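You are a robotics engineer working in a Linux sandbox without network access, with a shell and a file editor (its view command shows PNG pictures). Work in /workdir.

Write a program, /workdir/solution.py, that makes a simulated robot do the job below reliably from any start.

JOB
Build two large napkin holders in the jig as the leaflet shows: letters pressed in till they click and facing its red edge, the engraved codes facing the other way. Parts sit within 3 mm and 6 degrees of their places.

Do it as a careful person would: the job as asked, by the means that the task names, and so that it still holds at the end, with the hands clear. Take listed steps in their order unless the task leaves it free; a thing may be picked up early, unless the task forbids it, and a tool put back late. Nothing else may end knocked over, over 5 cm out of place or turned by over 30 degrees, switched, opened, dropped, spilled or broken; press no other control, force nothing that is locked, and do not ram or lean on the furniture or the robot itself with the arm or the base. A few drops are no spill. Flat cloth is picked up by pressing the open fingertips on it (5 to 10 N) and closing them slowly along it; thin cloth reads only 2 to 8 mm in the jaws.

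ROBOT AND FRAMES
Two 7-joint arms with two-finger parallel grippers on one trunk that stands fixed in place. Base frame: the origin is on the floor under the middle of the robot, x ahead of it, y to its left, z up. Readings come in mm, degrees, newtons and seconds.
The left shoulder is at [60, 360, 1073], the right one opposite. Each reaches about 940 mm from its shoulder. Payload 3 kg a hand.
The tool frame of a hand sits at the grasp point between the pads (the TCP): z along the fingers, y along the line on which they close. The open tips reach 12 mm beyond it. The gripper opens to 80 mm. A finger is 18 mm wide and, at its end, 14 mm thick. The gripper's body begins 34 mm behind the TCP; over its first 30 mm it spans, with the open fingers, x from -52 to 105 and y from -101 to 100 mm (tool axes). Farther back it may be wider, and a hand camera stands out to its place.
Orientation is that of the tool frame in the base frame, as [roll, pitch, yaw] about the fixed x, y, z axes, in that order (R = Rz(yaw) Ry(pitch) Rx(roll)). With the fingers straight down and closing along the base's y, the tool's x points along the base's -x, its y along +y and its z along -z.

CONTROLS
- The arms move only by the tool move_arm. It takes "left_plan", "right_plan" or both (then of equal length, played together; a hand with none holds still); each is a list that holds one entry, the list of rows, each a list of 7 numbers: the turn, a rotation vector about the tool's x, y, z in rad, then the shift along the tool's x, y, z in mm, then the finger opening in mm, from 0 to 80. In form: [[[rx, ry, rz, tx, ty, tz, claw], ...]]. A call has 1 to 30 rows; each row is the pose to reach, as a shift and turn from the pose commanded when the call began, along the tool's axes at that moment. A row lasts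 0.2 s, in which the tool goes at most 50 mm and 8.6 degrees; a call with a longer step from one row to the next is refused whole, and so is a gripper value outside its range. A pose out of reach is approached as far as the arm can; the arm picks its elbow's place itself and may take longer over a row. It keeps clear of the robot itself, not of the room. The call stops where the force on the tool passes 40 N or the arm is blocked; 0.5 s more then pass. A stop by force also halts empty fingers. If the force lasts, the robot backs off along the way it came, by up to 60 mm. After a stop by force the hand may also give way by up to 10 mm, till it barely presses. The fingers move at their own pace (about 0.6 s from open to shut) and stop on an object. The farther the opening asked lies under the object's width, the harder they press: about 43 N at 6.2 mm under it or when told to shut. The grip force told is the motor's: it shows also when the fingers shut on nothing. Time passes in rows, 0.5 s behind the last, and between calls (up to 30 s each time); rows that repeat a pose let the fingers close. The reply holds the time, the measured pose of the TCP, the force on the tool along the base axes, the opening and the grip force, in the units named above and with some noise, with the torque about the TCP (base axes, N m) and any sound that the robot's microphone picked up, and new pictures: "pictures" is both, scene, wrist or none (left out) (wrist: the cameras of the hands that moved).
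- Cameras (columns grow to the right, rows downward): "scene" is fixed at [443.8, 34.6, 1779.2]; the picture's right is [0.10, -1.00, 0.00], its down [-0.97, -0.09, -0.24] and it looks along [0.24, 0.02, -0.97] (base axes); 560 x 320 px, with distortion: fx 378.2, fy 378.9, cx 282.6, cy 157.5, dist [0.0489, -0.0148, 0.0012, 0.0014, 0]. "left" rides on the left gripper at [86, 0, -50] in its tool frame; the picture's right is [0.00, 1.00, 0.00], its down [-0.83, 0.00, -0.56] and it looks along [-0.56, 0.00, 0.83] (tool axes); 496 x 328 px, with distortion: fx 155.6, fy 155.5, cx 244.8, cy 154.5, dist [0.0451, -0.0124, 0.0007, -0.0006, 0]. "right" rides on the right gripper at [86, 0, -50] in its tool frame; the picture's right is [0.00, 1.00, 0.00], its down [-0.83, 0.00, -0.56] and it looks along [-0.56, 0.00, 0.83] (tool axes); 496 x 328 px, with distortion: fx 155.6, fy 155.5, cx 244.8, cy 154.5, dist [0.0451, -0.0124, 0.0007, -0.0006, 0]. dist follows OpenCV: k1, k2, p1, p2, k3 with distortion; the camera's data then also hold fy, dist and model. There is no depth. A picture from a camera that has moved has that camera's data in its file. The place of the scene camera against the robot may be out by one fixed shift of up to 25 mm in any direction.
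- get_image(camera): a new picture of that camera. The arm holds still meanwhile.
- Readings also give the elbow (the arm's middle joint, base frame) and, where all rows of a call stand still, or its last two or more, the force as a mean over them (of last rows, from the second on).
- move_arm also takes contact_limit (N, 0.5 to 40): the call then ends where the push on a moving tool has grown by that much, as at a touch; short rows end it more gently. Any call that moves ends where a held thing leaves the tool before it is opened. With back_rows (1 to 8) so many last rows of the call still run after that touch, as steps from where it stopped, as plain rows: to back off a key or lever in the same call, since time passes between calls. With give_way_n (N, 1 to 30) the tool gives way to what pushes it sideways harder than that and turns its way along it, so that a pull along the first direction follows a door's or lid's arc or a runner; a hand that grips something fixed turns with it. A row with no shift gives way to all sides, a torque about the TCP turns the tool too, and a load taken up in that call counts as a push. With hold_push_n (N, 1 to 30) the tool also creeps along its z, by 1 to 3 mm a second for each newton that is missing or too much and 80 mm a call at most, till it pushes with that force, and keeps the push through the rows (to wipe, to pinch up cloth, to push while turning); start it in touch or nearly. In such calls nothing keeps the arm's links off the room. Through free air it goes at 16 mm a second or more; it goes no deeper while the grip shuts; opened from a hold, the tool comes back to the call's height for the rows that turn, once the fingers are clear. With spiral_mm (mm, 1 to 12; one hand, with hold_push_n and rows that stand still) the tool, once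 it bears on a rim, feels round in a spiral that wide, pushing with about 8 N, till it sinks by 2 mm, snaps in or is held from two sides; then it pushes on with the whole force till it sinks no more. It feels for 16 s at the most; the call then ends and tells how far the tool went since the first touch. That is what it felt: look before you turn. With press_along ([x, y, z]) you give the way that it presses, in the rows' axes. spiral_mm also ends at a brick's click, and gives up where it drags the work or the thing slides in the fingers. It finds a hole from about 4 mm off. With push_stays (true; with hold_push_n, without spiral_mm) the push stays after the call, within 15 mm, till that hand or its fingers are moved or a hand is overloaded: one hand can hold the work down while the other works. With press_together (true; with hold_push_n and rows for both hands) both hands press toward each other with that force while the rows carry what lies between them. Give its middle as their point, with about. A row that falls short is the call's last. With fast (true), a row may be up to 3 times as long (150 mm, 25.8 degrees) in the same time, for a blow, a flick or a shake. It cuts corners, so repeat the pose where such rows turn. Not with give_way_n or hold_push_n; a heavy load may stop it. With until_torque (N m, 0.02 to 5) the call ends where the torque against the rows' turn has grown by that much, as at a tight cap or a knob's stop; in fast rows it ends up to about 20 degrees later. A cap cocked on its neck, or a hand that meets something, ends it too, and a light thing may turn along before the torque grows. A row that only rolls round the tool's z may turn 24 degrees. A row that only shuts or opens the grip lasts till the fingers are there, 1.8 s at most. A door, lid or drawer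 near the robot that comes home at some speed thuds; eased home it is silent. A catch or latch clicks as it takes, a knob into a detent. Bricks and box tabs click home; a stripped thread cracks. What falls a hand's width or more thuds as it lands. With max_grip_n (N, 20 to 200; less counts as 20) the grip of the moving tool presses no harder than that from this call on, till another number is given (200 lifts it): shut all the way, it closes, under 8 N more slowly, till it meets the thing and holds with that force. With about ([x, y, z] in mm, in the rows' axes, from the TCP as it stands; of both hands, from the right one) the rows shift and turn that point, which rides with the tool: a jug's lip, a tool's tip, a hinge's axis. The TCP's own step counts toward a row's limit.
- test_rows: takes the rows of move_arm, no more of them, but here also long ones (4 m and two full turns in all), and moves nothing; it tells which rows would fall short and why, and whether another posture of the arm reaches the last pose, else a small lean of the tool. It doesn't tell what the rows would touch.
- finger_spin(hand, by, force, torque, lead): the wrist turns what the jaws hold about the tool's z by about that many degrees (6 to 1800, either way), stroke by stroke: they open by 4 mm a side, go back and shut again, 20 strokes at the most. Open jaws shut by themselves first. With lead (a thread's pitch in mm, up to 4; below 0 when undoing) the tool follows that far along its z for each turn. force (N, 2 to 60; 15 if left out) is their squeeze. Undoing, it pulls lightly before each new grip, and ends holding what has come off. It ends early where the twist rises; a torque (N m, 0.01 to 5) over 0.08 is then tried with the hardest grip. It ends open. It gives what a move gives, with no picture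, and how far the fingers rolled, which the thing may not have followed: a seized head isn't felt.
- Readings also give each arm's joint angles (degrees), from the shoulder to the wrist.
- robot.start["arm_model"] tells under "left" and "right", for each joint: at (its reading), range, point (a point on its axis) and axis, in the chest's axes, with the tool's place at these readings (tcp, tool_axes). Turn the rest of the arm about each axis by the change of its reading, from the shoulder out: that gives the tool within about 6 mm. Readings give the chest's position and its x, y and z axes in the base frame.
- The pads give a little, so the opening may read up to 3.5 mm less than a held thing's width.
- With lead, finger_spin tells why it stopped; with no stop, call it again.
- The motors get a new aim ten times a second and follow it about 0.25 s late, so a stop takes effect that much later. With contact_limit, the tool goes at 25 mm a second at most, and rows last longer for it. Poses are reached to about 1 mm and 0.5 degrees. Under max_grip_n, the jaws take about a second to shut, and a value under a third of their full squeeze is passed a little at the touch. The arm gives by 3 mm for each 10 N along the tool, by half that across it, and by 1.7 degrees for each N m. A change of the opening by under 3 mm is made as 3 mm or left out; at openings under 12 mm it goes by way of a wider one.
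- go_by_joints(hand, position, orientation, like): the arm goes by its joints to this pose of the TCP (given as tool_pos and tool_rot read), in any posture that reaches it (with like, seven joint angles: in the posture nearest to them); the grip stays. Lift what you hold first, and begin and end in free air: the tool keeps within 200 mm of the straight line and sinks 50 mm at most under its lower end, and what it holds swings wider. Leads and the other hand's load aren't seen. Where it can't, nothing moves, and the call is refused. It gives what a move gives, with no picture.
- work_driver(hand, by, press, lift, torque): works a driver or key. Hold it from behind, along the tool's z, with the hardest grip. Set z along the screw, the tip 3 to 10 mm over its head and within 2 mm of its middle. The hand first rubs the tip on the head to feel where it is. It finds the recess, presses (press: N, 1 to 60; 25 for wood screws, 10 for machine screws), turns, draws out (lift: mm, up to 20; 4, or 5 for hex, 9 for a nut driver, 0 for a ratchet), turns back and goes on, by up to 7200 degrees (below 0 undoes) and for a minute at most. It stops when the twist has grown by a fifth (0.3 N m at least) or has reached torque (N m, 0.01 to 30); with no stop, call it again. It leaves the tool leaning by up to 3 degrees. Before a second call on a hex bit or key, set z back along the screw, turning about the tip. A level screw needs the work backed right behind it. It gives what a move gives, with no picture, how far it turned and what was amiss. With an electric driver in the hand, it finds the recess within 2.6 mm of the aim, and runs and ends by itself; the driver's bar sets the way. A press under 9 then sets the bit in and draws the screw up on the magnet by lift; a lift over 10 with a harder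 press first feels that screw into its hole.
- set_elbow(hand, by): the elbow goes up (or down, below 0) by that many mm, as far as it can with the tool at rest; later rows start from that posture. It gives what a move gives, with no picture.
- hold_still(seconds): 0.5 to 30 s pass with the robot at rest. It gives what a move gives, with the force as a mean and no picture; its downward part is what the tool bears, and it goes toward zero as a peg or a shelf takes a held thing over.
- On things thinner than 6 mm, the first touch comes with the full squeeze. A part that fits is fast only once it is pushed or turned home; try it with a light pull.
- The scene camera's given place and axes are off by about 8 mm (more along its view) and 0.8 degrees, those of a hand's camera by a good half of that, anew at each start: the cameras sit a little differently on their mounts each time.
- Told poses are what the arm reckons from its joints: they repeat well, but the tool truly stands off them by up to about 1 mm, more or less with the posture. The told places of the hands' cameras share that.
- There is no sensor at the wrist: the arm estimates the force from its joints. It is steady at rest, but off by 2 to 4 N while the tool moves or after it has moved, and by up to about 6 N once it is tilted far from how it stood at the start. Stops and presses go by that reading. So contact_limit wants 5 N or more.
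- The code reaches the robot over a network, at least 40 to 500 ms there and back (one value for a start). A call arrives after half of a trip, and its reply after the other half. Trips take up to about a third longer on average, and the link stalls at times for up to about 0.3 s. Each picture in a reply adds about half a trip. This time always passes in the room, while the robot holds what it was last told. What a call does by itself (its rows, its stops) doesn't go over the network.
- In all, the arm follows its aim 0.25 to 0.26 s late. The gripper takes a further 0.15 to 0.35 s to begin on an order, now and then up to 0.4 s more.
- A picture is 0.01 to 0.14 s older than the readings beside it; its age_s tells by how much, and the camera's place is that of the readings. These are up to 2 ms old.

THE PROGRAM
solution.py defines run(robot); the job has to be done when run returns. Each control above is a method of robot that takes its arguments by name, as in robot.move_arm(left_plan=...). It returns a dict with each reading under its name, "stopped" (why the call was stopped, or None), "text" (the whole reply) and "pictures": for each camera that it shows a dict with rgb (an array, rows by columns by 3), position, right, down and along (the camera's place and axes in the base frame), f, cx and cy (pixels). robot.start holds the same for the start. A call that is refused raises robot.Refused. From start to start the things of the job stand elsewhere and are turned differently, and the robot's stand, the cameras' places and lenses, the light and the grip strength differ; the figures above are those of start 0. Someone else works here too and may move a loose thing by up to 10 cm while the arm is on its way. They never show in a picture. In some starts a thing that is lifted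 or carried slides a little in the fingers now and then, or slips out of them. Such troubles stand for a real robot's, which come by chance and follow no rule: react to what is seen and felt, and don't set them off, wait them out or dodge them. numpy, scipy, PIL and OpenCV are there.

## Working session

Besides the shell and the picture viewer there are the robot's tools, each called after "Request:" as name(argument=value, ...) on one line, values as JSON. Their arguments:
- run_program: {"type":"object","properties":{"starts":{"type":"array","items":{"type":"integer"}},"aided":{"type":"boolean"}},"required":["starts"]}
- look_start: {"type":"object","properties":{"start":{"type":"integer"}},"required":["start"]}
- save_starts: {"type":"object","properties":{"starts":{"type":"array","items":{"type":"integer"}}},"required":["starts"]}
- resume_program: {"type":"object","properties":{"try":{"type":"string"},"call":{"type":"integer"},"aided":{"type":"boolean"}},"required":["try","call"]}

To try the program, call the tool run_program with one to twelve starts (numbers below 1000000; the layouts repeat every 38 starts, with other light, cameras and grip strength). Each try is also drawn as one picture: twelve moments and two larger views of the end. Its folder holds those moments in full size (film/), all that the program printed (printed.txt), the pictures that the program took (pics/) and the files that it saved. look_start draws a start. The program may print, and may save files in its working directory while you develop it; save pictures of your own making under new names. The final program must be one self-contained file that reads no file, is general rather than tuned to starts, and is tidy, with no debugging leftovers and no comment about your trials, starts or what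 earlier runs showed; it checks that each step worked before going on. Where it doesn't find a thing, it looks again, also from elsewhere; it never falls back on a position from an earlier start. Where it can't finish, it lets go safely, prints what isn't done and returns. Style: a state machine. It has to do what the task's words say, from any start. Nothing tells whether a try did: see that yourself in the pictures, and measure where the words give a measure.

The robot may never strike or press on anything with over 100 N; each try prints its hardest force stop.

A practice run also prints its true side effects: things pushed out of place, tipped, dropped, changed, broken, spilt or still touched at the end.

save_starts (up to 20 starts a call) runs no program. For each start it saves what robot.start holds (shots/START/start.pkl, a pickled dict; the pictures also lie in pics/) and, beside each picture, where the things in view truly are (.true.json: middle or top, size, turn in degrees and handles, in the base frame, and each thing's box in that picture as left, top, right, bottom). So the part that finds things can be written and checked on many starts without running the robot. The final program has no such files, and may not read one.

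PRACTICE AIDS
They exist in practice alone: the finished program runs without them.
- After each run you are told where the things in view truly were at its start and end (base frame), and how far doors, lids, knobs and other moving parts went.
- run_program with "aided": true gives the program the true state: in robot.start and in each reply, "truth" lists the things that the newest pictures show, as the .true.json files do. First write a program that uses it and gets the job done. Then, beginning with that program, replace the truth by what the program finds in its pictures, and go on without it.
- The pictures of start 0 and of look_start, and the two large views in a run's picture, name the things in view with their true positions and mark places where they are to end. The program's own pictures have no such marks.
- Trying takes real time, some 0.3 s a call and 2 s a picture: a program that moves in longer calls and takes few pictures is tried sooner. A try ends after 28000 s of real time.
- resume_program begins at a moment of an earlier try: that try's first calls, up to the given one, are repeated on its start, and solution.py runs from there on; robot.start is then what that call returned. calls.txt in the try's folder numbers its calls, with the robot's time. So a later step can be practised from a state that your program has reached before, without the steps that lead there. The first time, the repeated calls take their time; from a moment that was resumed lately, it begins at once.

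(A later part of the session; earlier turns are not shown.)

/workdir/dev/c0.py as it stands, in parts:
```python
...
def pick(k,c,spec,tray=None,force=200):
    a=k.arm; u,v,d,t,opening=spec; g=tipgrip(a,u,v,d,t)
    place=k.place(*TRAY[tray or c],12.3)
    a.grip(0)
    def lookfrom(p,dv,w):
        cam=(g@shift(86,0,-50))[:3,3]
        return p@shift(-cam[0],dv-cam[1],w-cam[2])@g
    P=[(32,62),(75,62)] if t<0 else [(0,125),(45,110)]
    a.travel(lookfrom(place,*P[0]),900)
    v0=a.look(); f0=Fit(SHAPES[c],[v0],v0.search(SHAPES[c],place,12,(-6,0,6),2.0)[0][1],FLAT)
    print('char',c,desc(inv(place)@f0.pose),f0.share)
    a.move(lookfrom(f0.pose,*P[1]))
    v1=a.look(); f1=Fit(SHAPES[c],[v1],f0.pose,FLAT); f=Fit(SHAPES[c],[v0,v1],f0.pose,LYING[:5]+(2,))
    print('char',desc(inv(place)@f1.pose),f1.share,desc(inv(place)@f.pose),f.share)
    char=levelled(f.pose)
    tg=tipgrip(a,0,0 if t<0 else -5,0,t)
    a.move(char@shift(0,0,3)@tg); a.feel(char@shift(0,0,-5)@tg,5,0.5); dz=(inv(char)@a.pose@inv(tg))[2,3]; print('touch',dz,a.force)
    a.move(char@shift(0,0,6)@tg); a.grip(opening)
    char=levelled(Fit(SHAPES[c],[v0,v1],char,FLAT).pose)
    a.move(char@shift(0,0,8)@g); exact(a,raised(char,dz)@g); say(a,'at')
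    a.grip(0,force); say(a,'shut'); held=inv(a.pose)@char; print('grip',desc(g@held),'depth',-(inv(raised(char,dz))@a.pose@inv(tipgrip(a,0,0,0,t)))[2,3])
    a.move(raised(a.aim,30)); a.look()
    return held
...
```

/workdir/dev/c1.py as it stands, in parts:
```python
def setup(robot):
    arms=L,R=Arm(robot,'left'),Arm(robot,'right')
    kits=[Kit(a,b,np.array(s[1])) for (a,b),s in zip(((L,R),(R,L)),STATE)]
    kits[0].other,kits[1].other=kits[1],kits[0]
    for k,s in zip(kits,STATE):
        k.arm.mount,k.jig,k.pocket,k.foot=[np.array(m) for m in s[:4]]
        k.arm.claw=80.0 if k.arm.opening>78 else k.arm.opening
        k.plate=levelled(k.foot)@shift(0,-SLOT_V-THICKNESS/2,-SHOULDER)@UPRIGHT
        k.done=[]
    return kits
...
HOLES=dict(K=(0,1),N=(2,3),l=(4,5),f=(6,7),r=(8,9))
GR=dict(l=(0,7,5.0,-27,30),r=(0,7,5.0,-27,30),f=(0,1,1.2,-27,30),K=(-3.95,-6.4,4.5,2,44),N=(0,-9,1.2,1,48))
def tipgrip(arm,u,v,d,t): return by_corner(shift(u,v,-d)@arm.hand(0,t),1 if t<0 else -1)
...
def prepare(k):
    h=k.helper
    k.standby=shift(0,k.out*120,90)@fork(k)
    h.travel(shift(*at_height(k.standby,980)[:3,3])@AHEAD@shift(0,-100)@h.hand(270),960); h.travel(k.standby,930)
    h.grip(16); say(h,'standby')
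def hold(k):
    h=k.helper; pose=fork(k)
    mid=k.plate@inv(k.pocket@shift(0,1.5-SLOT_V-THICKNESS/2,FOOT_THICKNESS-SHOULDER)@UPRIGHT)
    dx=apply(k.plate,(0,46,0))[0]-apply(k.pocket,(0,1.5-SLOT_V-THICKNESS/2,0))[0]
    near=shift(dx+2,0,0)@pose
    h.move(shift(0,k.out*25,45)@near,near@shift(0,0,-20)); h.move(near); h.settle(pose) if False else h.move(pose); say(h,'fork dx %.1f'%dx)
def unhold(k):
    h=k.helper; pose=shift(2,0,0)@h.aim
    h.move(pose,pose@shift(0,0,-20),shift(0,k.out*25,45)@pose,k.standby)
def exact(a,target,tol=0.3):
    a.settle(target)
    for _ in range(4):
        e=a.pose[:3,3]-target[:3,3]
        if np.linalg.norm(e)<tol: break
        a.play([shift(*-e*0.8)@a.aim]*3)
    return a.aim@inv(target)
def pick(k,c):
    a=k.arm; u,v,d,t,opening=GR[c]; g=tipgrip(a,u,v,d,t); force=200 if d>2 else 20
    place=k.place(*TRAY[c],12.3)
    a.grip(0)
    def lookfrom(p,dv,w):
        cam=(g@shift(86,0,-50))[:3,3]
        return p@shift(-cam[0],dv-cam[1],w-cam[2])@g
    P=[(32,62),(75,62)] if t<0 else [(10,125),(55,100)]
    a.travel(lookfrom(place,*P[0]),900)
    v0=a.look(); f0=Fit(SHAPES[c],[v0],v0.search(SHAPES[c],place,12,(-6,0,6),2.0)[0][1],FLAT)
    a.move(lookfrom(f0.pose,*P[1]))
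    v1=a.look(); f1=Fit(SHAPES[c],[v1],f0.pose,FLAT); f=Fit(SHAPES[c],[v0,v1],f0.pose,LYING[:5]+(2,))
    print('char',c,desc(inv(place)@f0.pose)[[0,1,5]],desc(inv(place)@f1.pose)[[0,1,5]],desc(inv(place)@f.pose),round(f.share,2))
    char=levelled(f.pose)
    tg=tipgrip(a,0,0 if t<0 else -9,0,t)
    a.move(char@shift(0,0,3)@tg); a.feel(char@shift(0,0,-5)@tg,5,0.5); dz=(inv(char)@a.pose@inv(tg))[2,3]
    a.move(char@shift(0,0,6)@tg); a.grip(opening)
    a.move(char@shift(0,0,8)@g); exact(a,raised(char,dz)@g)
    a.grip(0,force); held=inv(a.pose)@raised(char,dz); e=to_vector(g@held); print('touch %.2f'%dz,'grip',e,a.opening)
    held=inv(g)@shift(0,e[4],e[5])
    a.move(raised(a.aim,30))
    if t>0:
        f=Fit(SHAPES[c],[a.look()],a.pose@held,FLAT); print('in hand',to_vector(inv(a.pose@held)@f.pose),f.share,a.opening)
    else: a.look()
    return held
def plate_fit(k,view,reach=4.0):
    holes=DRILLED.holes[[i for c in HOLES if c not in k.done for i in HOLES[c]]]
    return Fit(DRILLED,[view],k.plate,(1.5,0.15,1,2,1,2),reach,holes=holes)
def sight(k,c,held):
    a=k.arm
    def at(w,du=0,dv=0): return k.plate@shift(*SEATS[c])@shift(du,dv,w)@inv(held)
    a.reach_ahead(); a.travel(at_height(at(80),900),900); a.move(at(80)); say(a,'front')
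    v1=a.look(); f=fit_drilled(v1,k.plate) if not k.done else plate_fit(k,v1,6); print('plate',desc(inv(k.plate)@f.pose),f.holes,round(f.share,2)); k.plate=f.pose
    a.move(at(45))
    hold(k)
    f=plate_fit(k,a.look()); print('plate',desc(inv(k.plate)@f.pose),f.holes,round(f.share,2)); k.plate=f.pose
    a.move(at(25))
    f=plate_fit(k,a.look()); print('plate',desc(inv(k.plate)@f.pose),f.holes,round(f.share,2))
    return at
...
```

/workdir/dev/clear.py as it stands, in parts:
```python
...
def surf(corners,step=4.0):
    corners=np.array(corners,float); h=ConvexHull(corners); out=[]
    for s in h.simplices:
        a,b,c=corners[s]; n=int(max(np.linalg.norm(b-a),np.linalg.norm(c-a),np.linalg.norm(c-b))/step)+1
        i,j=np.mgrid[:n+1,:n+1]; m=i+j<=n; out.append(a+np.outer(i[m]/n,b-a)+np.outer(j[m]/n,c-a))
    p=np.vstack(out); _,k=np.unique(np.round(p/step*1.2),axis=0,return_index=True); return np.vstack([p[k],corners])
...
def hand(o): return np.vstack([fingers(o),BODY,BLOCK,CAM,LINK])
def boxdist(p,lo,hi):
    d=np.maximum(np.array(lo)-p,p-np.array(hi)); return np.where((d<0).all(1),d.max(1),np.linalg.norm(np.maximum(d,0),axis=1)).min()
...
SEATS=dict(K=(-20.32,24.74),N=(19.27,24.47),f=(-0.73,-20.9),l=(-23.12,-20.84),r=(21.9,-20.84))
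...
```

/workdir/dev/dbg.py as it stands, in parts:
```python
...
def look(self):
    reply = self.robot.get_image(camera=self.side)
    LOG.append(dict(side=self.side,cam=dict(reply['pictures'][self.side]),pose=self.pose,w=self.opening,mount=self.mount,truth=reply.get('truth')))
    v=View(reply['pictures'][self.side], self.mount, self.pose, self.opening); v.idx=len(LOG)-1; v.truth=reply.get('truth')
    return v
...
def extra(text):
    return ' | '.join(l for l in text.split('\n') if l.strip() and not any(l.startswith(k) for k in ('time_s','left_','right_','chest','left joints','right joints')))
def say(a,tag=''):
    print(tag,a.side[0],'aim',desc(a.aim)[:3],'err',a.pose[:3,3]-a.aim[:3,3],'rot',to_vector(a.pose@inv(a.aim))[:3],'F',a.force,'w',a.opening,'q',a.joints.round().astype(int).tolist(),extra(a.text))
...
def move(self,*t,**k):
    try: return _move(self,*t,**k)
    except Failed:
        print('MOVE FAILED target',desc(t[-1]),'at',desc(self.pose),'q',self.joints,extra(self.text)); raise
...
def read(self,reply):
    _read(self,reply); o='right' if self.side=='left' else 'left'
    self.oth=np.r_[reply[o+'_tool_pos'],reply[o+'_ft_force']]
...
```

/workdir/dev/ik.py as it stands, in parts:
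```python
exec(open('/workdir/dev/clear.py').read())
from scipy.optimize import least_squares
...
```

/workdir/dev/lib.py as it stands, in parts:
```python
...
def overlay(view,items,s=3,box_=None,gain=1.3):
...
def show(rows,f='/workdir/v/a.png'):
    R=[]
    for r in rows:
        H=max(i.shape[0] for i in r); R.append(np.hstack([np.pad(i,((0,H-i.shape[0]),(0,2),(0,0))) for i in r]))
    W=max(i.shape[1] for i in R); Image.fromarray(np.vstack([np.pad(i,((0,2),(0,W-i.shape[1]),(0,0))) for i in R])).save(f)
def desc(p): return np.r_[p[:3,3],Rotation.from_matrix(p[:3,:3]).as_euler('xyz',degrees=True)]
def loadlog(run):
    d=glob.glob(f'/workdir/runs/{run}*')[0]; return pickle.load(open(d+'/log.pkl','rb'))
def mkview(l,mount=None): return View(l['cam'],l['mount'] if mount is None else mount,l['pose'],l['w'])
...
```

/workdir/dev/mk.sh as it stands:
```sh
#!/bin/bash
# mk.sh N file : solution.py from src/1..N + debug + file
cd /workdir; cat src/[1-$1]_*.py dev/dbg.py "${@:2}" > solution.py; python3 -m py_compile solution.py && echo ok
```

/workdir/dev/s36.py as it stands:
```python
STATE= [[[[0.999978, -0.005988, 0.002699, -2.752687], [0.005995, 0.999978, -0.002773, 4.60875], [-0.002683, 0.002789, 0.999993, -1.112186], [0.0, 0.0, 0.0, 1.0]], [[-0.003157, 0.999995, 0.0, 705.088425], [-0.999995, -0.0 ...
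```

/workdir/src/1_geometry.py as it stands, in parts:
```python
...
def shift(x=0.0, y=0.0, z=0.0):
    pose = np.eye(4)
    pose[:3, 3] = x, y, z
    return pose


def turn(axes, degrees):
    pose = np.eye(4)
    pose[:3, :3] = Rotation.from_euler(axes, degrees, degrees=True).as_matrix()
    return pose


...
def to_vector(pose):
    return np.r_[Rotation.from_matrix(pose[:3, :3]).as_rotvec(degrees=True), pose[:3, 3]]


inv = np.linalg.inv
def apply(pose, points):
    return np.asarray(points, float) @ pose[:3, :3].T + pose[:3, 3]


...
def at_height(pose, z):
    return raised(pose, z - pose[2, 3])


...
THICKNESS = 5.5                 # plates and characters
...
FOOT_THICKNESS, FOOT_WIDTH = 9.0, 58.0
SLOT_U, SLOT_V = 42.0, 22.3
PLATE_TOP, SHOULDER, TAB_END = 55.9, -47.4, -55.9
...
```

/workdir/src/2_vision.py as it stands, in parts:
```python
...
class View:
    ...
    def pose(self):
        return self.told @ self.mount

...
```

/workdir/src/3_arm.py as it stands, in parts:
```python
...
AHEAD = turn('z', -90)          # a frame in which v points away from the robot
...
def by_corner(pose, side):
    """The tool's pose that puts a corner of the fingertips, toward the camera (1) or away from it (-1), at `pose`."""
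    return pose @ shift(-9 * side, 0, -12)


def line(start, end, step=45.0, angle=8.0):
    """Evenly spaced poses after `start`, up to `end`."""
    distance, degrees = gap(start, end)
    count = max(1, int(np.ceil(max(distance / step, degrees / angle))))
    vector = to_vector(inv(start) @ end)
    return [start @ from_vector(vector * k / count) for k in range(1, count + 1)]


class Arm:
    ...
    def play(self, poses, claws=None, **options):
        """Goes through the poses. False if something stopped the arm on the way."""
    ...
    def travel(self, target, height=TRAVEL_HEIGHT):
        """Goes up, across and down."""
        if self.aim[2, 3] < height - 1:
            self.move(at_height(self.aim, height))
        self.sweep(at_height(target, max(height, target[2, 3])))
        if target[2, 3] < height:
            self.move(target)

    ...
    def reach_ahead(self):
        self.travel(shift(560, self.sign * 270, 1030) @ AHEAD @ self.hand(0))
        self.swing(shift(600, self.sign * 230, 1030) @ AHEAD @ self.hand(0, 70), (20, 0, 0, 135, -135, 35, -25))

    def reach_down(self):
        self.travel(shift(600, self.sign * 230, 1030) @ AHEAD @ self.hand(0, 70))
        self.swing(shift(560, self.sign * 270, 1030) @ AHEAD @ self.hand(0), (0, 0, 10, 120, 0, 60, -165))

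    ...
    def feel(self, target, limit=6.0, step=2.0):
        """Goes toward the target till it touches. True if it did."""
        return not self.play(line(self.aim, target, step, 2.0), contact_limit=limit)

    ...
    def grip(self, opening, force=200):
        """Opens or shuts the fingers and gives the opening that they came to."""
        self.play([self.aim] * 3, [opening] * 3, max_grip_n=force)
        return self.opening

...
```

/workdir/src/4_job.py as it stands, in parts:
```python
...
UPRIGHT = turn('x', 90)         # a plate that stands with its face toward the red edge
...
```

Request:
resume_program(try="018_start36", call=241, aided=true)

```text
start 36: the program ran to its end; ended at 596 s after 148 calls; force stops 0; side effects: none; picture: runs/029_start36/film.png
truly, at the start (base frame, mm): large slotted foot middle [505.0, 270.0, 758.0], turned -90.0 degrees; large engraved plate middle [595.0, 270.0, 804.0], turned -90.0 degrees; large drilled plate middle [728.0, 270.0, 797.0], turned -90.0 degrees; large slotted foot middle [505.0, -360.0, 758.0], turned -90.0 degrees; large engraved plate middle [595.0, -360.0, 804.0], turned -90.0 degrees; large drilled plate middle [728.0, -360.0, 797.0], turned -90.0 degrees; large letter k middle [576.0, 96.0, 755.0], turned -90.0 degrees; large letter n middle [576.0, 24.0, 755.0], turned -90.0 degrees; large digit eight middle [508.0, 60.0, 755.0], turned -90.0 degrees; large digit five middle [508.0, 112.0, 755.0], turned -90.0 degrees; large digit eight middle [508.0, 8.0, 755.0], turned -90.0 degrees; large letter k middle [576.0, -186.0, 755.0], turned -90.0 degrees; large letter n middle [576.0, -114.0, 755.0], turned -90.0 degrees; large digit eight middle [508.0, -98.0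, 755.0], turned -90.0 degrees; large digit five middle [508.0, -202.0, 755.0], turned -90.0 degrees; large digit eight middle [508.0, -150.0, 755.0], turned -90.0 degrees
truly, at the end (base frame, mm): large slotted foot middle [705.0, 50.0, 753.0], turned -90.0 degrees; large engraved plate middle [598.0, 270.0, 804.0], turned -90.0 degrees; large drilled plate middle [682.0, -140.0, 805.0], turned -90.0 degrees; large slotted foot middle [704.0, -141.0, 753.0], turned -90.0 degrees; large engraved plate middle [595.0, -360.0, 804.0], turned -90.0 degrees; large drilled plate middle [683.0, 50.0, 805.0], turned -90.0 degrees; large letter k middle [584.0, -47.0, 752.0], turned -45.0 degrees; large letter n middle [579.0, 24.0, 755.0], turned -92.0 degrees; large digit eight middle [508.0, 60.0, 755.0], turned -90.0 degrees; large digit five middle [508.0, 112.0, 755.0], turned -90.0 degrees; large digit eight middle [508.0, 8.0, 755.0], turned -90.0 degrees; large letter k middle [576.0, -186.0, 755.0], turned -90.0 degrees; large letter n middle [576.0, -114.0, 755.0], turned -90.0 degrees; large digit eight middle [508.0, -98.0, 755.0], turned -90.0 degrees; large digit five middle [508.0, -202.0, 755.0], turned -90.0 degrees; large digit eight middle [508.0, -150.0, 755.0], turned -90.0 degrees
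.6 | [0.6 2.3] 
   -2.0 [ 0.16 -0.31  0.28]  [-5.6  1.1  3.4] 27.6 | [1.1 3.7] 
   -4.0 [ 0.44 -0.53 -1.12]  [-8.6  0.5  3.4] 27.6 | [2.1 4.3] 
   -6.0 [ 0.5  -0.64 -2.12]  [-10.8   1.7   3.6] 27.6 | [2.6 6.8] 
   -8.0 [ 0.88 -0.85 -3.13]  [-12.6   2.7   5.1] 27.4 | [ 3.3 10.2] 
   -10.0 [ 0.69 -0.96 -3.92]  [-15.2   2.1   6.3] 27.4 | [ 3.8 12.3] 
   -12.0 [ 1.22 -1.47 -5.73]  [-16.4   1.5   5.6] 27.2 | [ 4.3 13.8] 
   -14.0 [ 1.41 -1.89 -7.33]  [-15.5   0.8   4.1] 27.4 | [ 4.5 12.9] 
K False [('ter k', [636.0, 70.0, 824.0], -82.0, 78)]
char N [0.28 0.94 0.03] [0.18 0.76 0.08] [ 0.22  0.93  0.44  0.01 -0.07  0.07] 0.95
touch 2.87 grip [ 0.1   0.1  -0.   -0.07  0.04  0.1 ] 28.4
in hand [ 0.    0.    2.33 -1.52 -1.83 -0.  ] 0.08666666666666667 28.4
front l aim [588.78  31.41 829.14] err [-0.18  0.49 -0.44] rot [-0.06  0.05 -0.  ] F [0.  1.  0.8] w 28.4 q [29, 41, 14, 126, -142, 87, -15] 
plate [-0.8   0.49 -3.61 -4.49 -0.28  0.24] 7 0.64
fork dx 5.1 r aim [679.46 -22.75 859.95] err [-0.76  0.75 -0.05] rot [-0.06 -0.14 -0.05] F [-1.1 -0.6  1. ] w 16.2 q [13, 38, 18, 105, 70, 17, 73] 
plate [ 0.14 -0.67  2.86  3.7   0.13 -0.25] 2 0.63
plate [-0.15  0.26  0.49  0.34  0.14  0.09] 1 0.65
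   10 [ 0.02  0.2  10.05] [ 0.03 -0.06  9.13] [-0.5  0.3 -0.8] 28.4 | [ 0.  -1.1] 
   8.5 [-0.3  -0.09  8.86] [ 0.18 -0.31  8.19] [-0.1 -0.3  0.1] 28.4 | [ 0.  -1.2] 
   7 [-0.23  0.02  7.46] [-0.18 -0.5   8.73] [-0.2  1.3  0.2] 28.2 | [ 0.  -1.2] 
   5.5 [-0.26  0.02  5.86] [ 0.11 -0.59  7.45] [-0.7  0.8 -1.9] 28.2 | [ 0.  -1.2] 
   4 [-0.1   0.13  4.26] [ 0.25 -0.51  5.59] [-2.   1.4 -1.5] 28.0 | [ 0.  -1.2] 
   2.5 [-0.13  0.24  2.66] [ 0.18 -0.23  3.73] [-2.   0.1 -1.1] 28.0 | [ 0.  -1.1] 
   1 [0.04 0.04 1.05] [ 0.47 -0.69  2.84] [-2.4  0.  -0.6] 28.0 | [ 0.2 -0.5] 
[]
   6.0 [-0.22  0.29  6.46]  [-0.4  0.6  1.2] 0.0 | [0.1 0.1] 
   4.0 [-0.19  0.28  4.16]  [-0.3  0.8 -0.2] 0.0 | [0.  0.1] 
   2.0 [-0.01  0.51  1.96]  [-1.6  0.9  1. ] 0.0 | [0.  0.1] 
   0.0 [-0.04  0.52  0.46]  [-1.4  1.6  1. ] 0.0 | [0.  0.1] 
   -2.0 [ 0.22  0.6  -1.45]  [-2.9 -1.2  2.2] 0.0 | [0.2 0.9] 
   -4.0 [-0.1   0.71 -2.24]  [-5.5 -0.3  1.7] 0.0 | [0.7 3.8] 
   -6.0 [-0.03  0.71 -2.84]  [-8.3  0.3  2.8] 0.0 | [1.3 5.1] 
   -8.0 [ 0.05  0.79 -3.75]  [-11.1   1.3   3.5] 0.0 | [2.  6.5] 
   -10.0 [ 0.24  0.68 -4.45]  [-13.9   1.6   4.5] 0.0 | [2.6 9.4] 
   -12.0 [ 0.54  0.88 -5.16]  [-17.6   2.3   5.6] 0.0 | [ 3.5 10.9] 
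   -14.0 [ 0.92  0.66 -6.17]  [-21.1   3.6   7. ] 0.0 | [ 4.2 13.4] 
N False []
```

```bash
cd /workdir; cut -c1-190 runs/029*/printed.txt | head -28
```

```text
standby r aim [ 679.46 -142.75  949.95] err [-0.56  0.85  0.05] rot [-0.15 -0.1  -0.05] F [-2.7  0.7  1.7] w 16.2 q [5, 21, 12, 116, 64, 31, 76] 
char K [0.35 0.58 0.04] [0.19 0.53 0.01] [ 0.28  0.58  0.12 -0.16  0.02  0.02] 0.98
touch -0.06 grip [ 0.4   0.1  -0.36 -0.16  0.13  0.28] 25.2
in hand [ 0.    0.    0.56 -1.11  0.29 -0.  ] 0.7372881355932204 25.2
front l aim [592.22  74.13 832.22] err [-0.32  0.17  0.28] rot [0.17 0.11 0.09] F [ 0.4 -0.4  1.3] w 25.2 q [32, 38, 7, 130, -142, 85, -11] 
plate [ 0.79  0.65 -3.91 -3.6  -1.01  0.42] 7 0.77
fork dx 4.7 r aim [679.46 -23.54 859.95] err [ 0.44  0.54 -0.45] rot [-0.06 -0.14 -0.05] F [-2.7  0.6  2.5] w 16.2 q [13, 38, 18, 105, 70, 17, 73] 
plate [ 0.02 -0.67  3.42  4.1   0.11 -0.13] 3 0.58
plate [-0.1  -0.05 -0.34  0.02 -0.09 -0.04] 3 0.51
   10 [-0.13  0.39 10.61] [ 0.19 -0.27 10.61] [0.5 0.4 0.9] 25.2 | [0. 0.] 
   8.5 [-0.06 -0.13  9.21] [ 0.24 -0.8  10.24] [ 0.1 -0.6  1.4] 25.2 | [0.1 0. ] 
   7 [-0.19 -0.04  7.51] [-0.2  -0.68 10.41] [0.3 0.6 0.5] 25.2 | [ 0.  -0.1] 
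   5.5 [ 0.01 -0.36  6.72] [2.19 0.67 6.83] [-1.7  0.4 -1.2] 25.2 | [0.2 0.7] 
   4 [-0.15 -0.47  4.61] [1.31 0.26 5.49] [-0.8  0.8 -0.7] 25.2 | [ 0.  -0.6] 
   2.5 [ 0.14 -0.79  3.82] [1.57 0.08 5.74] [-3.7  1.4  1.3] 25.2 | [0.4 0.8] 
   1 [ 0.14 -0.91  3.13] [ 1.46 -0.33  5.45] [-6.8  1.5  2.6] 25.2 | [0.7 2.9] 
   0.0 [ 0.24 -0.93  2.83]  [-1.5  0.3  0.8] 25.2 | [0.2 0.7] 
   -2.0 [ 0.42 -0.74  1.92]  [-2.6  0.6  1.7] 25.2 | [0.3 1.8] 
   -4.0 [ 0.49 -0.66  0.62]  [-6.5  1.6  2.8] 25.2 | [0.9 5. ] 
   -6.0 [ 0.68 -0.67 -0.18]  [-9.2  2.6  4.2] 25.2 | [1.4 6.2] 
   -8.0 [ 0.57 -0.58 -0.88]  [-12.5   2.9   5.3] 25.2 | [2.2 8.4] 
   -10.0 [ 0.65 -0.5  -1.58]  [-15.5   2.6   6.3] 25.2 | [2.7 9.8] 
   -12.0 [ 0.74 -0.72 -2.57]  [-18.6   3.3   6.5] 25.2 | [ 3.4 12.5] 
[('ter k', [671.0, 65.0, 833.0], -90.0, 90)]
   6.0 [ 0.33 -0.47  5.68]  [-1.5 -0.8  3.3] 27.6 | [0.  0.1] 
   4.0 [ 0.13 -0.68  4.59]  [-0.9 -1.1  3.4] 27.6 | [0.  0.1] 
   2.0 [ 0.23 -0.52  2.4 ]  [-1.8 -1.1  1.7] 27.6 | [0.2 0.9] 
   0.0 [ 0.28 -0.51  1.28]  [-3.   0.6  2.8] 27.6 | [0.6 2.3] 
```

```bash
cd /workdir; python3 - <<'EOF'
exec(open('dev/lib.py').read())
L=loadlog('029'); print(len(L))
for i,l in enumerate(L[:16]): print(i,desc(l['pose'])[:3],[(t['name'][-7:],t['centre'],t['yaw'],t['tilt']) for t in l['truth'] if t['centre'][0]>590 and abs(t['centre'][1]-50)<60 and 'foot' not in t['name']])
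ims=[overlay(mkview(L[i]),[],1,gain=1.6) for i in (2,3,4,5,6,9,12,13,14)]
show([ims[:3],ims[3:6],ims[6:]])
EOF
```

```text
30
0 [502.4  97.6 832.5] [('d plate', [682.0, 49.0, 805.0], -90.0, 90)]
1 [548.3  97.1 806.8] [('d plate', [682.0, 49.0, 805.0], -90.0, 90)]
2 [578.7 100.5 798. ] [('d plate', [686.0, 50.0, 806.0], -90.0, 86)]
3 [591.9  74.3 832.5] [('d plate', [686.0, 50.0, 806.0], -90.0, 86), ('etter k', [604.0, 72.0, 831.0], -89.0, 90)]
4 [633.   75.  836.2] [('d plate', [683.0, 50.0, 805.0], -90.0, 90), ('etter k', [646.0, 72.0, 834.0], -91.0, 87)]
5 [647.3  73.7 832. ] [('d plate', [683.0, 50.0, 805.0], -90.0, 90), ('etter k', [660.0, 71.0, 831.0], -90.0, 91)]
6 [662.2  73.8 832.5] [('d plate', [683.0, 50.0, 805.0], -90.0, 90), ('etter k', [675.0, 71.0, 831.0], -90.0, 91)]
7 [663.6  73.7 832. ] [('d plate', [683.0, 50.0, 806.0], -90.0, 89), ('etter k', [676.0, 71.0, 831.0], -90.0, 91)]
8 [665.3  73.8 832.1] [('d plate', [685.0, 49.0, 806.0], -91.0, 88), ('etter k', [678.0, 71.0, 831.0], -90.0, 91)]
9 [666.1  73.6 831.8] [('d plate', [685.0, 50.0, 806.0], -91.0, 88), ('etter k', [678.0, 71.0, 830.0], -90.0, 91)]
10 [668.2  73.7 831.7] [('d plate', [685.0, 50.0, 806.0], -90.0, 88), ('etter k', [680.0, 71.0, 830.0], -90.0, 91)]
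11 [669.   73.4 831.4] [('d plate', [685.0, 50.0, 806.0], -91.0, 87), ('etter k', [681.0, 71.0, 830.0], -90.0, 91)]
12 [669.7  73.4 831.3] [('d plate', [685.0, 50.0, 806.0], -91.0, 87), ('etter k', [682.0, 71.0, 830.0], -90.0, 91)]
13 [657.7  69.8 841. ] [('d plate', [682.0, 49.0, 805.0], -90.0, 90), ('etter k', [671.0, 65.0, 833.0], -90.0, 90)]
14 [627.6  74.3 830.9] [('d plate', [683.0, 50.0, 805.0], -90.0, 90), ('etter k', [636.0, 70.0, 824.0], -82.0, 78)]
15 [500.6  25.3 833.4] [('d plate', [683.0, 50.0, 805.0], -90.0, 90)]
```

View /workdir/v/a.png

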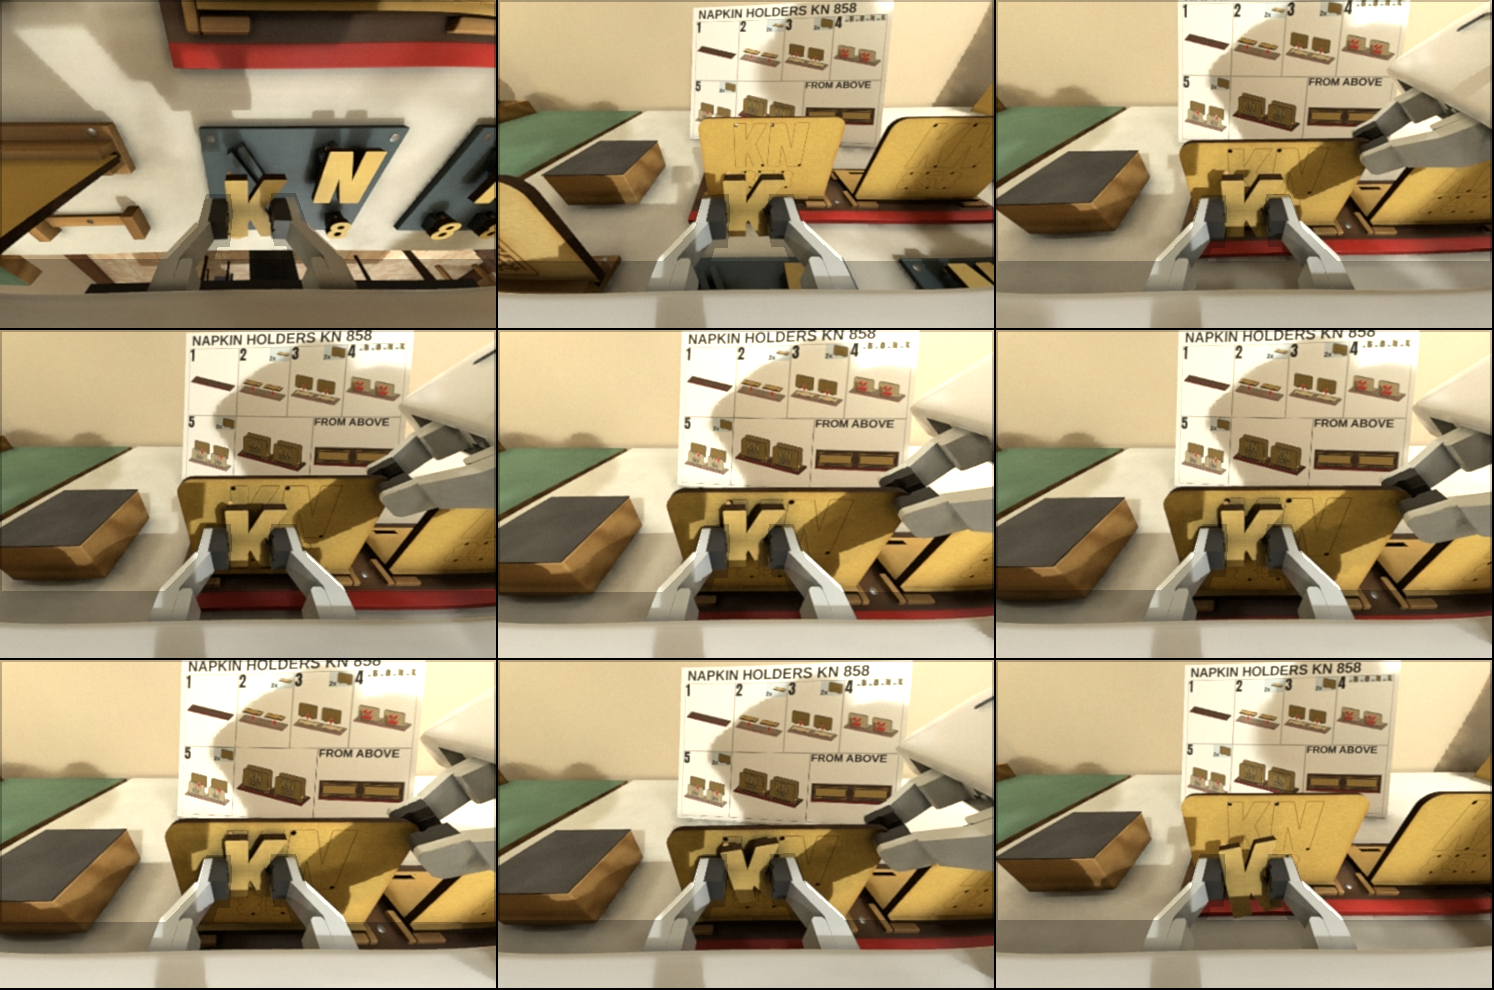

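```bash
cd /workdir; cat > /tmp/a.py <<'EOF'
exec(open('/workdir/dev/clear.py').read())
def ring(x,z): return [(x*np.cos(a),s*(101-x+x*np.sin(a)),z) for s in (-1,1) for a in np.linspace(0,np.pi,9)]
BODY=surf(ring(20,-34)+ring(31,-100)+ring(31,-107))
def tipgrip(arm,u,v,d,t): return by_corner(shift(u,v,-d)@arm.hand(0,t),1 if t<0 else -1)
TRAY=dict(K=(141,-129.5),N=(69,-129.5),f=(157,-197.5),l=(105,-197.5),r=(53,-197.5))
HALF=dict(K=(17.3,26.3),N=(19.3,26.2),f=(10,14),l=(10,14),r=(10,14))
OP=dict(l=30,r=30,f=30,K=40,N=48)
ORDER='lrKNf'
F,cy=655,5
C=[('l',(0,7,5,-30)),('l',(0,9,5,-28)),('r',(0,7,5,-30)),('r',(0,9,5,-28)),('r',(0,4,0,-32)),('K',(-4,-6.4,4.5,9)),('K',(-4,-6.4,4.5,10)),('K',(-4,-6.4,4.5,12)),('K',(0,0,0,7)),('N',(0,-12,1.3,7)),('N',(0,-16,1.3,7)),('N',(0,-21,1.3,3)),('N',(0,-23,1.2,1)),('N',(0,-25,1.2,0)),('N',(0,0,0,7)),('f',(0,1,1.2,-30)),('f',(0,-1,1.2,-32))]
for c,g in C:
  res={}
  for a,h in ((L,R),(R,L)):
    jig=shift(F+200.5,cy,748)@AHEAD; out=-a.sign
    plate=jig@shift(out*95,-22.3-2.75,56.4)@UPRIGHT
    fork=plate@shift(-out*67,46.5,-5.5)@inv(UPRIGHT)@turn('z',-out*67)@turn('x',42)@turn('xz',(180,90))@shift(0,-a.sign*4.9,-12)
    T=cKDTree(apply(fork,hand(16)))
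    done=ORDER[:ORDER.index(c)]; left=ORDER[ORDER.index(c)+1:]
    def obst(P,tag):
        J=apply(inv(jig),P); Q=apply(inv(plate),P); d={}
        for s,cs in ((out,left),(-out,ORDER)):
            for x in cs:
                u,v=TRAY[x]; d['tray']=min(d.get('tray',99),boxdist(J,(s*u-HALF[x][0],v-HALF[x][1],0),(s*u+HALF[x][0],v+HALF[x][1],12.3)))
        d['engr']=boxdist(J,(out*315-75,-113.3,0),(out*315+75,-107.7,112))
        if tag=='p':
            d['plate']=min([boxdist(Q,(-75,-56,-5.5),(75,56,0))]+[boxdist(Q,(*(np.array(SEATS[x])-HALF[x]),0),(*(np.array(SEATS[x])+HALF[x]),5.5)) for x in done])
        else:
            d['rails']=min(boxdist(J,(out*u-HALF[x][0],v-HALF[x][1],0),(out*u+HALF[x][0],v+HALF[x][1],6.5)) for x,(u,v) in TRAY.items())
            d['table']=boxdist(J,(-500,-275,-50),(500,0,-8)); d['holder']=T.query(P)[0].min()
        for k,v in d.items(): res[tag+'.'+k]=min(res.get(tag+'.'+k,99),round(float(v),1))
    H=hand(OP[c])
    if g[2]: obst(np.vstack([apply(jig@shift(out*TRAY[c][0],TRAY[c][1],12.3+z)@tipgrip(a,*g),H) for z in (0,10,30,60)]),'p')
    obst(np.vstack([apply(plate@shift(*SEATS[c],w)@tipgrip(a,*g),H) for w in (1,10,25,45,80)]),'i')
  print(c,g,{k:v for k,v in res.items() if v<15})
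EOF
python3 /tmp/a.py
```

```text
l (0, 7, 5, -30) {'p.tray': 13.0, 'i.tray': 5.4, 'i.rails': 11.2, 'i.holder': 3.9}
l (0, 9, 5, -28) {'p.tray': 13.0, 'i.tray': 4.7, 'i.rails': 10.5, 'i.holder': 4.9}
r (0, 7, 5, -30) {'i.tray': 5.4, 'i.rails': 11.2, 'i.holder': 3.0}
r (0, 9, 5, -28) {'i.tray': 4.7, 'i.rails': 10.5, 'i.holder': 4.5}
r (0, 4, 0, -32) {'i.tray': 5.2, 'i.rails': 11.0, 'i.holder': 3.4}
K (-4, -6.4, 4.5, 9) {'p.tray': 14.7, 'p.engr': 5.7, 'p.plate': 5.2, 'i.tray': 5.4, 'i.rails': 5.4, 'i.table': 8.8, 'i.holder': 6.3}
K (-4, -6.4, 4.5, 10) {'p.tray': 14.7, 'p.engr': 6.5, 'p.plate': 6.9, 'i.tray': 3.9, 'i.rails': 2.2, 'i.table': 4.4, 'i.holder': 6.4}
K (-4, -6.4, 4.5, 12) {'p.tray': 14.7, 'p.engr': 8.0, 'p.plate': 10.5, 'i.tray': -0.1, 'i.rails': -3.0, 'i.table': -4.3, 'i.holder': 6.7}
K (0, 0, 0, 7) {'i.tray': 14.8, 'i.holder': 5.7}
N (0, -12, 1.3, 7) {'p.plate': 1.8, 'i.tray': 11.6, 'i.rails': 5.9, 'i.table': 12.4, 'i.holder': 12.2}
N (0, -16, 1.3, 7) {'p.plate': 5.8, 'i.tray': 8.2, 'i.rails': 1.9, 'i.table': 8.5, 'i.holder': 14.9}
N (0, -21, 1.3, 3) {'p.plate': 4.4, 'i.tray': 14.9, 'i.rails': 5.6, 'i.holder': 14.9}
N (0, -23, 1.2, 1) {'p.plate': 3.4, 'i.rails': 6.8, 'i.holder': 14.9}
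N (0, -25, 1.2, 0) {'p.plate': 4.0, 'i.rails': 6.4}
N (0, 0, 0, 7) {'i.holder': 3.2}
f (0, 1, 1.2, -30) {'p.engr': 6.8, 'i.rails': 5.2, 'i.holder': 9.9}
f (0, -1, 1.2, -32) {'p.engr': 5.6, 'i.rails': 5.9, 'i.holder': 8.5}
```

```bash
cd /workdir; python3 - <<'EOF'
s=open('dev/c1.py').read()
s=s.replace("GR=dict(l=(0,7,5.0,-27,30),r=(0,7,5.0,-27,30),f=(0,1,1.2,-27,30),K=(-3.95,-6.4,4.5,2,44),N=(0,-9,1.2,1,48))",
"GR=dict(l=(0,9,5.0,-28,30),r=(0,9,5.0,-28,30),f=(0,1,1.3,-30,30),K=(-3.95,-6.4,4.5,9,44),N=(0,-23,1.3,1,48))\nPITCH=dict(l=0.5,r=0.5,f=2.5,K=0.5,N=1.5)\nPRESS=dict(l=(4,-32),r=(4,-32),f=(1,-30),K=(-2,5),N=(-2,5))")
s=s[:s.index('def hold(k)')]+'''def hold(k):
    h=k.helper; pose=shift(k.back,0,0)@fork(k)
    near=shift(4,0,0)@pose
    h.move(shift(0,k.out*25,45)@near,near@shift(0,0,-20)); h.move(near); h.move(pose,step=1); say(h,'fork')
'''+s[s.index('def unhold(k)'):s.index('def sight(')]+'''def rel(k): return to_vector(inv(k.pocket@shift(0,-SLOT_V-THICKNESS/2,FOOT_THICKNESS-SHOULDER)@UPRIGHT)@k.plate)
def refit(k,reach=4.0):
    v=k.arm.look(); f=plate_fit(k,v,reach); k.plate=f.pose
    print('plate',v.idx,rel(k),f.holes,round(f.share,2),[(t['centre'],t['yaw'],t['tilt']) for t in v.truth if 'drilled' in t['name'] and abs(t['centre'][1]-k.plate[1,3])<30])
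def sight(k,c,held):
    a=k.arm
    def at(w,du=0,dv=0): return k.plate@shift(*SEATS[c])@shift(du,dv,w)@shift(0,GR[c][1])@turn('x',-PITCH[c])@shift(0,-GR[c][1])@inv(held)
    a.reach_ahead(); a.travel(at_height(at(80),900),900); a.move(at(80))
    refit(k,6)
    a.move(at(50))
    hold(k)
    refit(k)
    if not k.done:
        k.back+=np.clip(rel(k)[0],0,2)*1.7; k.helper.move(shift(k.back,0,0)@fork(k),step=1); print('back',k.back)
    a.move(at(35))
    refit(k)
    return at
def steps(k,c,held,at,ws,off,look=False,limit=30,F0=None):
    a=k.arm; F0=a.force if F0 is None else F0; h0=a.oth; out=[]
    for w in ws:
        a.play([off@at(w)]*3)
        out.append('%.1f:%.1f/%.0f/%.0f'%(w,desc(inv(k.plate@shift(*SEATS[c]))@a.pose@held)[2],(F0-a.force)[0],(a.oth-h0)[3]))
        if a.stopped or 'snap' in a.text or (F0-a.force)[0]>limit: break
    v=a.look(); p=plate_fit(k,v).pose
    print('  ',*out,'| now',v.idx,desc(inv(p@shift(*SEATS[c]))@a.pose@held).round(1),a.opening,extra(a.text)[:40])
    return 'snap' in a.text,w
def truth(v,names=('digit','letter')): return [(t['name'][-5:],t['centre'],t['yaw'],t['tilt']) for t in v.truth if any(n in t['name'] for n in names) and t['centre'][2]>765]
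def put(k,c):
    a=k.arm; deep=GR[c][2]>2
    held=pick(k,c)
    at=sight(k,c,held)
    off=exact(a,at(12)); F0=a.force
    snapped,w=steps(k,c,held,at,np.arange(10,-6,-1.0),off,True,6)
    if deep and not snapped: snapped,w=steps(k,c,held,at,np.arange(w-1.5,-18,-1.5),off,False,24,F0)
    if deep:
        a.feel(off@at(w+(F0-a.force)[0]*0.55-2),40,2)
    a.grip(a.opening+(8 if deep else 4))
    a.move(shift(-14 if deep else -6,0,0)@a.aim)
    if not snapped:
        g=tipgrip(a,0,PRESS[c][0],0,PRESS[c][1]); pat=lambda w: k.plate@shift(*SEATS[c],w)@g
        a.play(line(a.aim,pat(10),10,3)+[pat(10)]*3,[0]*(3+len(line(a.aim,pat(10),10,3))),max_grip_n=200); print(a.opening,truth(a.look()))
        snapped,w=steps(k,c,inv(g),pat,np.arange(6,-18,-1.5),np.eye(4),False,30)
        a.move(pat(10),step=4)
    a.move(at(45)); unhold(k); k.done.append(c); print(c,snapped,truth(a.look()))
    a.move(at(70)); a.reach_down()
'''
s=s.replace("k.done=[]","k.done=[]; k.back=-2.5")
s=s.replace("P=[(32,62),(75,62)] if t<0 else [(10,125),(55,100)]","P=[(32,62),(75,62)] if t<0 else [(0,125),(45,110)]")
s=s.replace("tg=tipgrip(a,0,0 if t<0 else -9,0,t)","tg=tipgrip(a,0,0 if t<0 else v,0,t)")
open('dev/c1.py','w').write(s)
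EOF
cat > dev/e10.py <<'EOF'
def main(robot):
    k=setup(robot)[0]
    prepare(k)
    for c in 'lrKNf': put(k,c)
EOF
dev/mk.sh 4 dev/s36.py dev/c1.py dev/e10.py
```

```text
ok
```

Request:
resume_program(try="018_start36", call=241, aided=true)

```text
start 36: the program ran to its end; ended at 876 s after 326 calls; force stops 0; side effects: none; picture: runs/030_start36/film.png
truly, at the start (base frame, mm): large slotted foot middle [505.0, 270.0, 758.0], turned -90.0 degrees; large engraved plate middle [595.0, 270.0, 804.0], turned -90.0 degrees; large drilled plate middle [728.0, 270.0, 797.0], turned -90.0 degrees; large slotted foot middle [505.0, -360.0, 758.0], turned -90.0 degrees; large engraved plate middle [595.0, -360.0, 804.0], turned -90.0 degrees; large drilled plate middle [728.0, -360.0, 797.0], turned -90.0 degrees; large letter k middle [576.0, 96.0, 755.0], turned -90.0 degrees; large letter n middle [576.0, 24.0, 755.0], turned -90.0 degrees; large digit eight middle [508.0, 60.0, 755.0], turned -90.0 degrees; large digit five middle [508.0, 112.0, 755.0], turned -90.0 degrees; large digit eight middle [508.0, 8.0, 755.0], turned -90.0 degrees; large letter k middle [576.0, -186.0, 755.0], turned -90.0 degrees; large letter n middle [576.0, -114.0, 755.0], turned -90.0 degrees; large digit eight middle [508.0, -98.0, 755.0], turned -90.0 degrees; large digit five middle [508.0, -202.0, 755.0], turned -90.0 degrees; large digit eight middle [508.0, -150.0, 755.0], turned -90.0 degrees
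truly, at the end (base frame, mm): large slotted foot middle [705.0, 51.0, 753.0], turned -90.0 degrees; large engraved plate middle [595.0, 270.0, 804.0], turned -90.0 degrees; large drilled plate middle [682.0, -140.0, 805.0], turned -90.0 degrees; large slotted foot middle [704.0, -141.0, 753.0], turned -90.0 degrees; large engraved plate middle [595.0, -360.0, 804.0], turned -90.0 degrees; large drilled plate middle [682.0, 51.0, 805.0], turned -90.0 degrees; large letter k middle [679.0, 71.0, 830.0], turned -90.0 degrees; large letter n middle [679.0, 32.0, 830.0], turned -90.0 degrees; large digit eight middle [677.0, 74.0, 784.0], turned -89.0 degrees; large digit five middle [507.0, 110.0, 755.0], turned -86.0 degrees; large digit eight middle [679.0, 29.0, 785.0], turned -90.0 degrees; large letter k middle [576.0, -186.0, 755.0], turned -90.0 degrees; large letter n middle [576.0, -114.0, 755.0], turned -90.0 degrees; large digit eight middle [508.0, -98.0, 755.0], turned -90.0 degrees; large digit five middle [508.0, -202.0, 755.0], turned -90.0 degrees; large digit eight middle [508.0, -150.0, 755.0], turned -90.0 degrees
8388888888888889 37.6
plate 30 [ 2.08 -0.99  0.51  1.2   1.1  -1.74] 1 0.63 [([683.0, 50.0, 805.0], -91.0, 90)]
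fork r aim [676.96 -23.13 859.95] err [-1.56  0.23 -0.05] rot [ 0.13 -0.21  0.25] F [-1.3  0.2  1.8] w 16.2 q [12, 38, 18, 105, 70, 17, 72] 
plate 31 [ 0.04 -1.24  0.52  0.82  1.13 -0.54] 0 0.62 [([683.0, 50.0, 805.0], -91.0, 90)]
plate 32 [ 0.49 -1.25  0.38  0.7   1.45  0.08] 0 0.62 [([683.0, 50.0, 806.0], -91.0, 90)]
   10.0:9.5/1/0 9.0:8.5/1/1 8.0:7.4/2/1 7.0:6.7/4/2 6.0:6.5/6/2 5.0:5.6/6/2 | now 33 [ 1.  -0.7  6.5 -0.3 -0.2  0.1] 37.6 
0.0 [('ter k', [680.0, 71.0, 830.0], -91.0, 90), ('ter n', [676.0, 31.0, 830.0], -89.0, 90), ('eight', [680.0, 74.0, 785.0], -91.0, 90), ('eight', [679.0, 29.0, 785.0], -91.0, 90)]
   6.0:6.4/1/0 4.5:5.7/4/2 3.0:4.8/5/3 1.5:4.4/7/4 0.0:4.0/9/5 -1.5:3.2/11/7 -3.0:2.4/14/9 -4.5:2.0/16/10 -6.0:1.2/17/12 -7.5:0.5/20/13 -9.0:-0.6/21/13 | now 35 [ 3.3  3.8 -0.1  1.3 -0.   0. ] 0.0 heard: snap
N True [('ter k', [680.0, 71.0, 830.0], -91.0, 90), ('ter n', [679.0, 31.0, 830.0], -91.0, 90), ('eight', [680.0, 73.0, 785.0], -91.0, 90), ('eight', [679.0, 28.0, 785.0], -91.0, 90)]
char f [-0.46  0.51 -0.49] [-0.42  0.21 -0.48] [-0.45  0.53  0.13  0.42  0.09 -0.59] 0.9
touch -0.15 grip [-0.2   0.17 -0.17  0.12 -0.53 -1.1 ] 0.0
plate 40 [-0.16 -0.94  0.05  0.18  1.39  0.03] 2 0.61 [([683.0, 50.0, 805.0], -91.0, 90)]
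fork r aim [676.96 -22.12 859.95] err [-1.16  0.02 -0.05] rot [ 0.13 -0.21  0.25] F [-1.5  1.2  2.3] w 16.2 q [12, 38, 18, 105, 70, 17, 72] 
plate 41 [ 0.18 -0.77  0.15  0.27  1.41  0.14] 1 0.56 [([683.0, 50.0, 805.0], -91.0, 90)]
plate 42 [ 0.15 -0.69  0.06  0.07  1.39  0.33] 1 0.55 [([683.0, 50.0, 806.0], -91.0, 90)]
   10.0:9.2/2/0 9.0:9.3/1/0 8.0:7.8/3/-0 7.0:6.4/2/0 6.0:5.9/5/2 5.0:5.3/3/1 4.0:4.3/3/1 3.0:4.0/5/2 2.0:3.9/5/2 1.0:3.1/7/3 | now 43 [-2.2 -0.7  4.1 -2.5 -0.6 -0.1] 0.0 
0.0 [('ter k', [675.0, 71.0, 830.0], -90.0, 93), ('ter n', [675.0, 31.0, 830.0], -90.0, 93), ('eight', [677.0, 74.0, 785.0], -90.0, 93), ('eight', [677.0, 29.0, 785.0], -90.0, 93)]
   6.0:7.0/1/-0 4.5:4.9/0/0 3.0:3.7/1/0 1.5:3.3/3/1 0.0:2.2/4/1 -1.5:1.8/6/2 -3.0:1.1/8/2 -4.5:0.3/9/2 -6.0:-0.7/10/3 -7.5:-0.8/13/4 -9.0:-1.0/16/5 -10.5:-1.2/19/5 -12.0:-1.4/22/6 -13.5:-1.3/24/7 -15.0:-1.5/27/7 -16.5:-1.6/31/8 | now 45 [ 5.9 -3.8 -4.4 -0.7 -0.2  0.2] 0.0 
f False [('ter k', [679.0, 71.0, 830.0], -90.0, 90), ('ter n', [679.0, 32.0, 830.0], -90.0, 90), ('eight', [677.0, 74.0, 784.0], -89.0, 91), ('eight', [679.0, 29.0, 785.0], -90.0, 90)]
```

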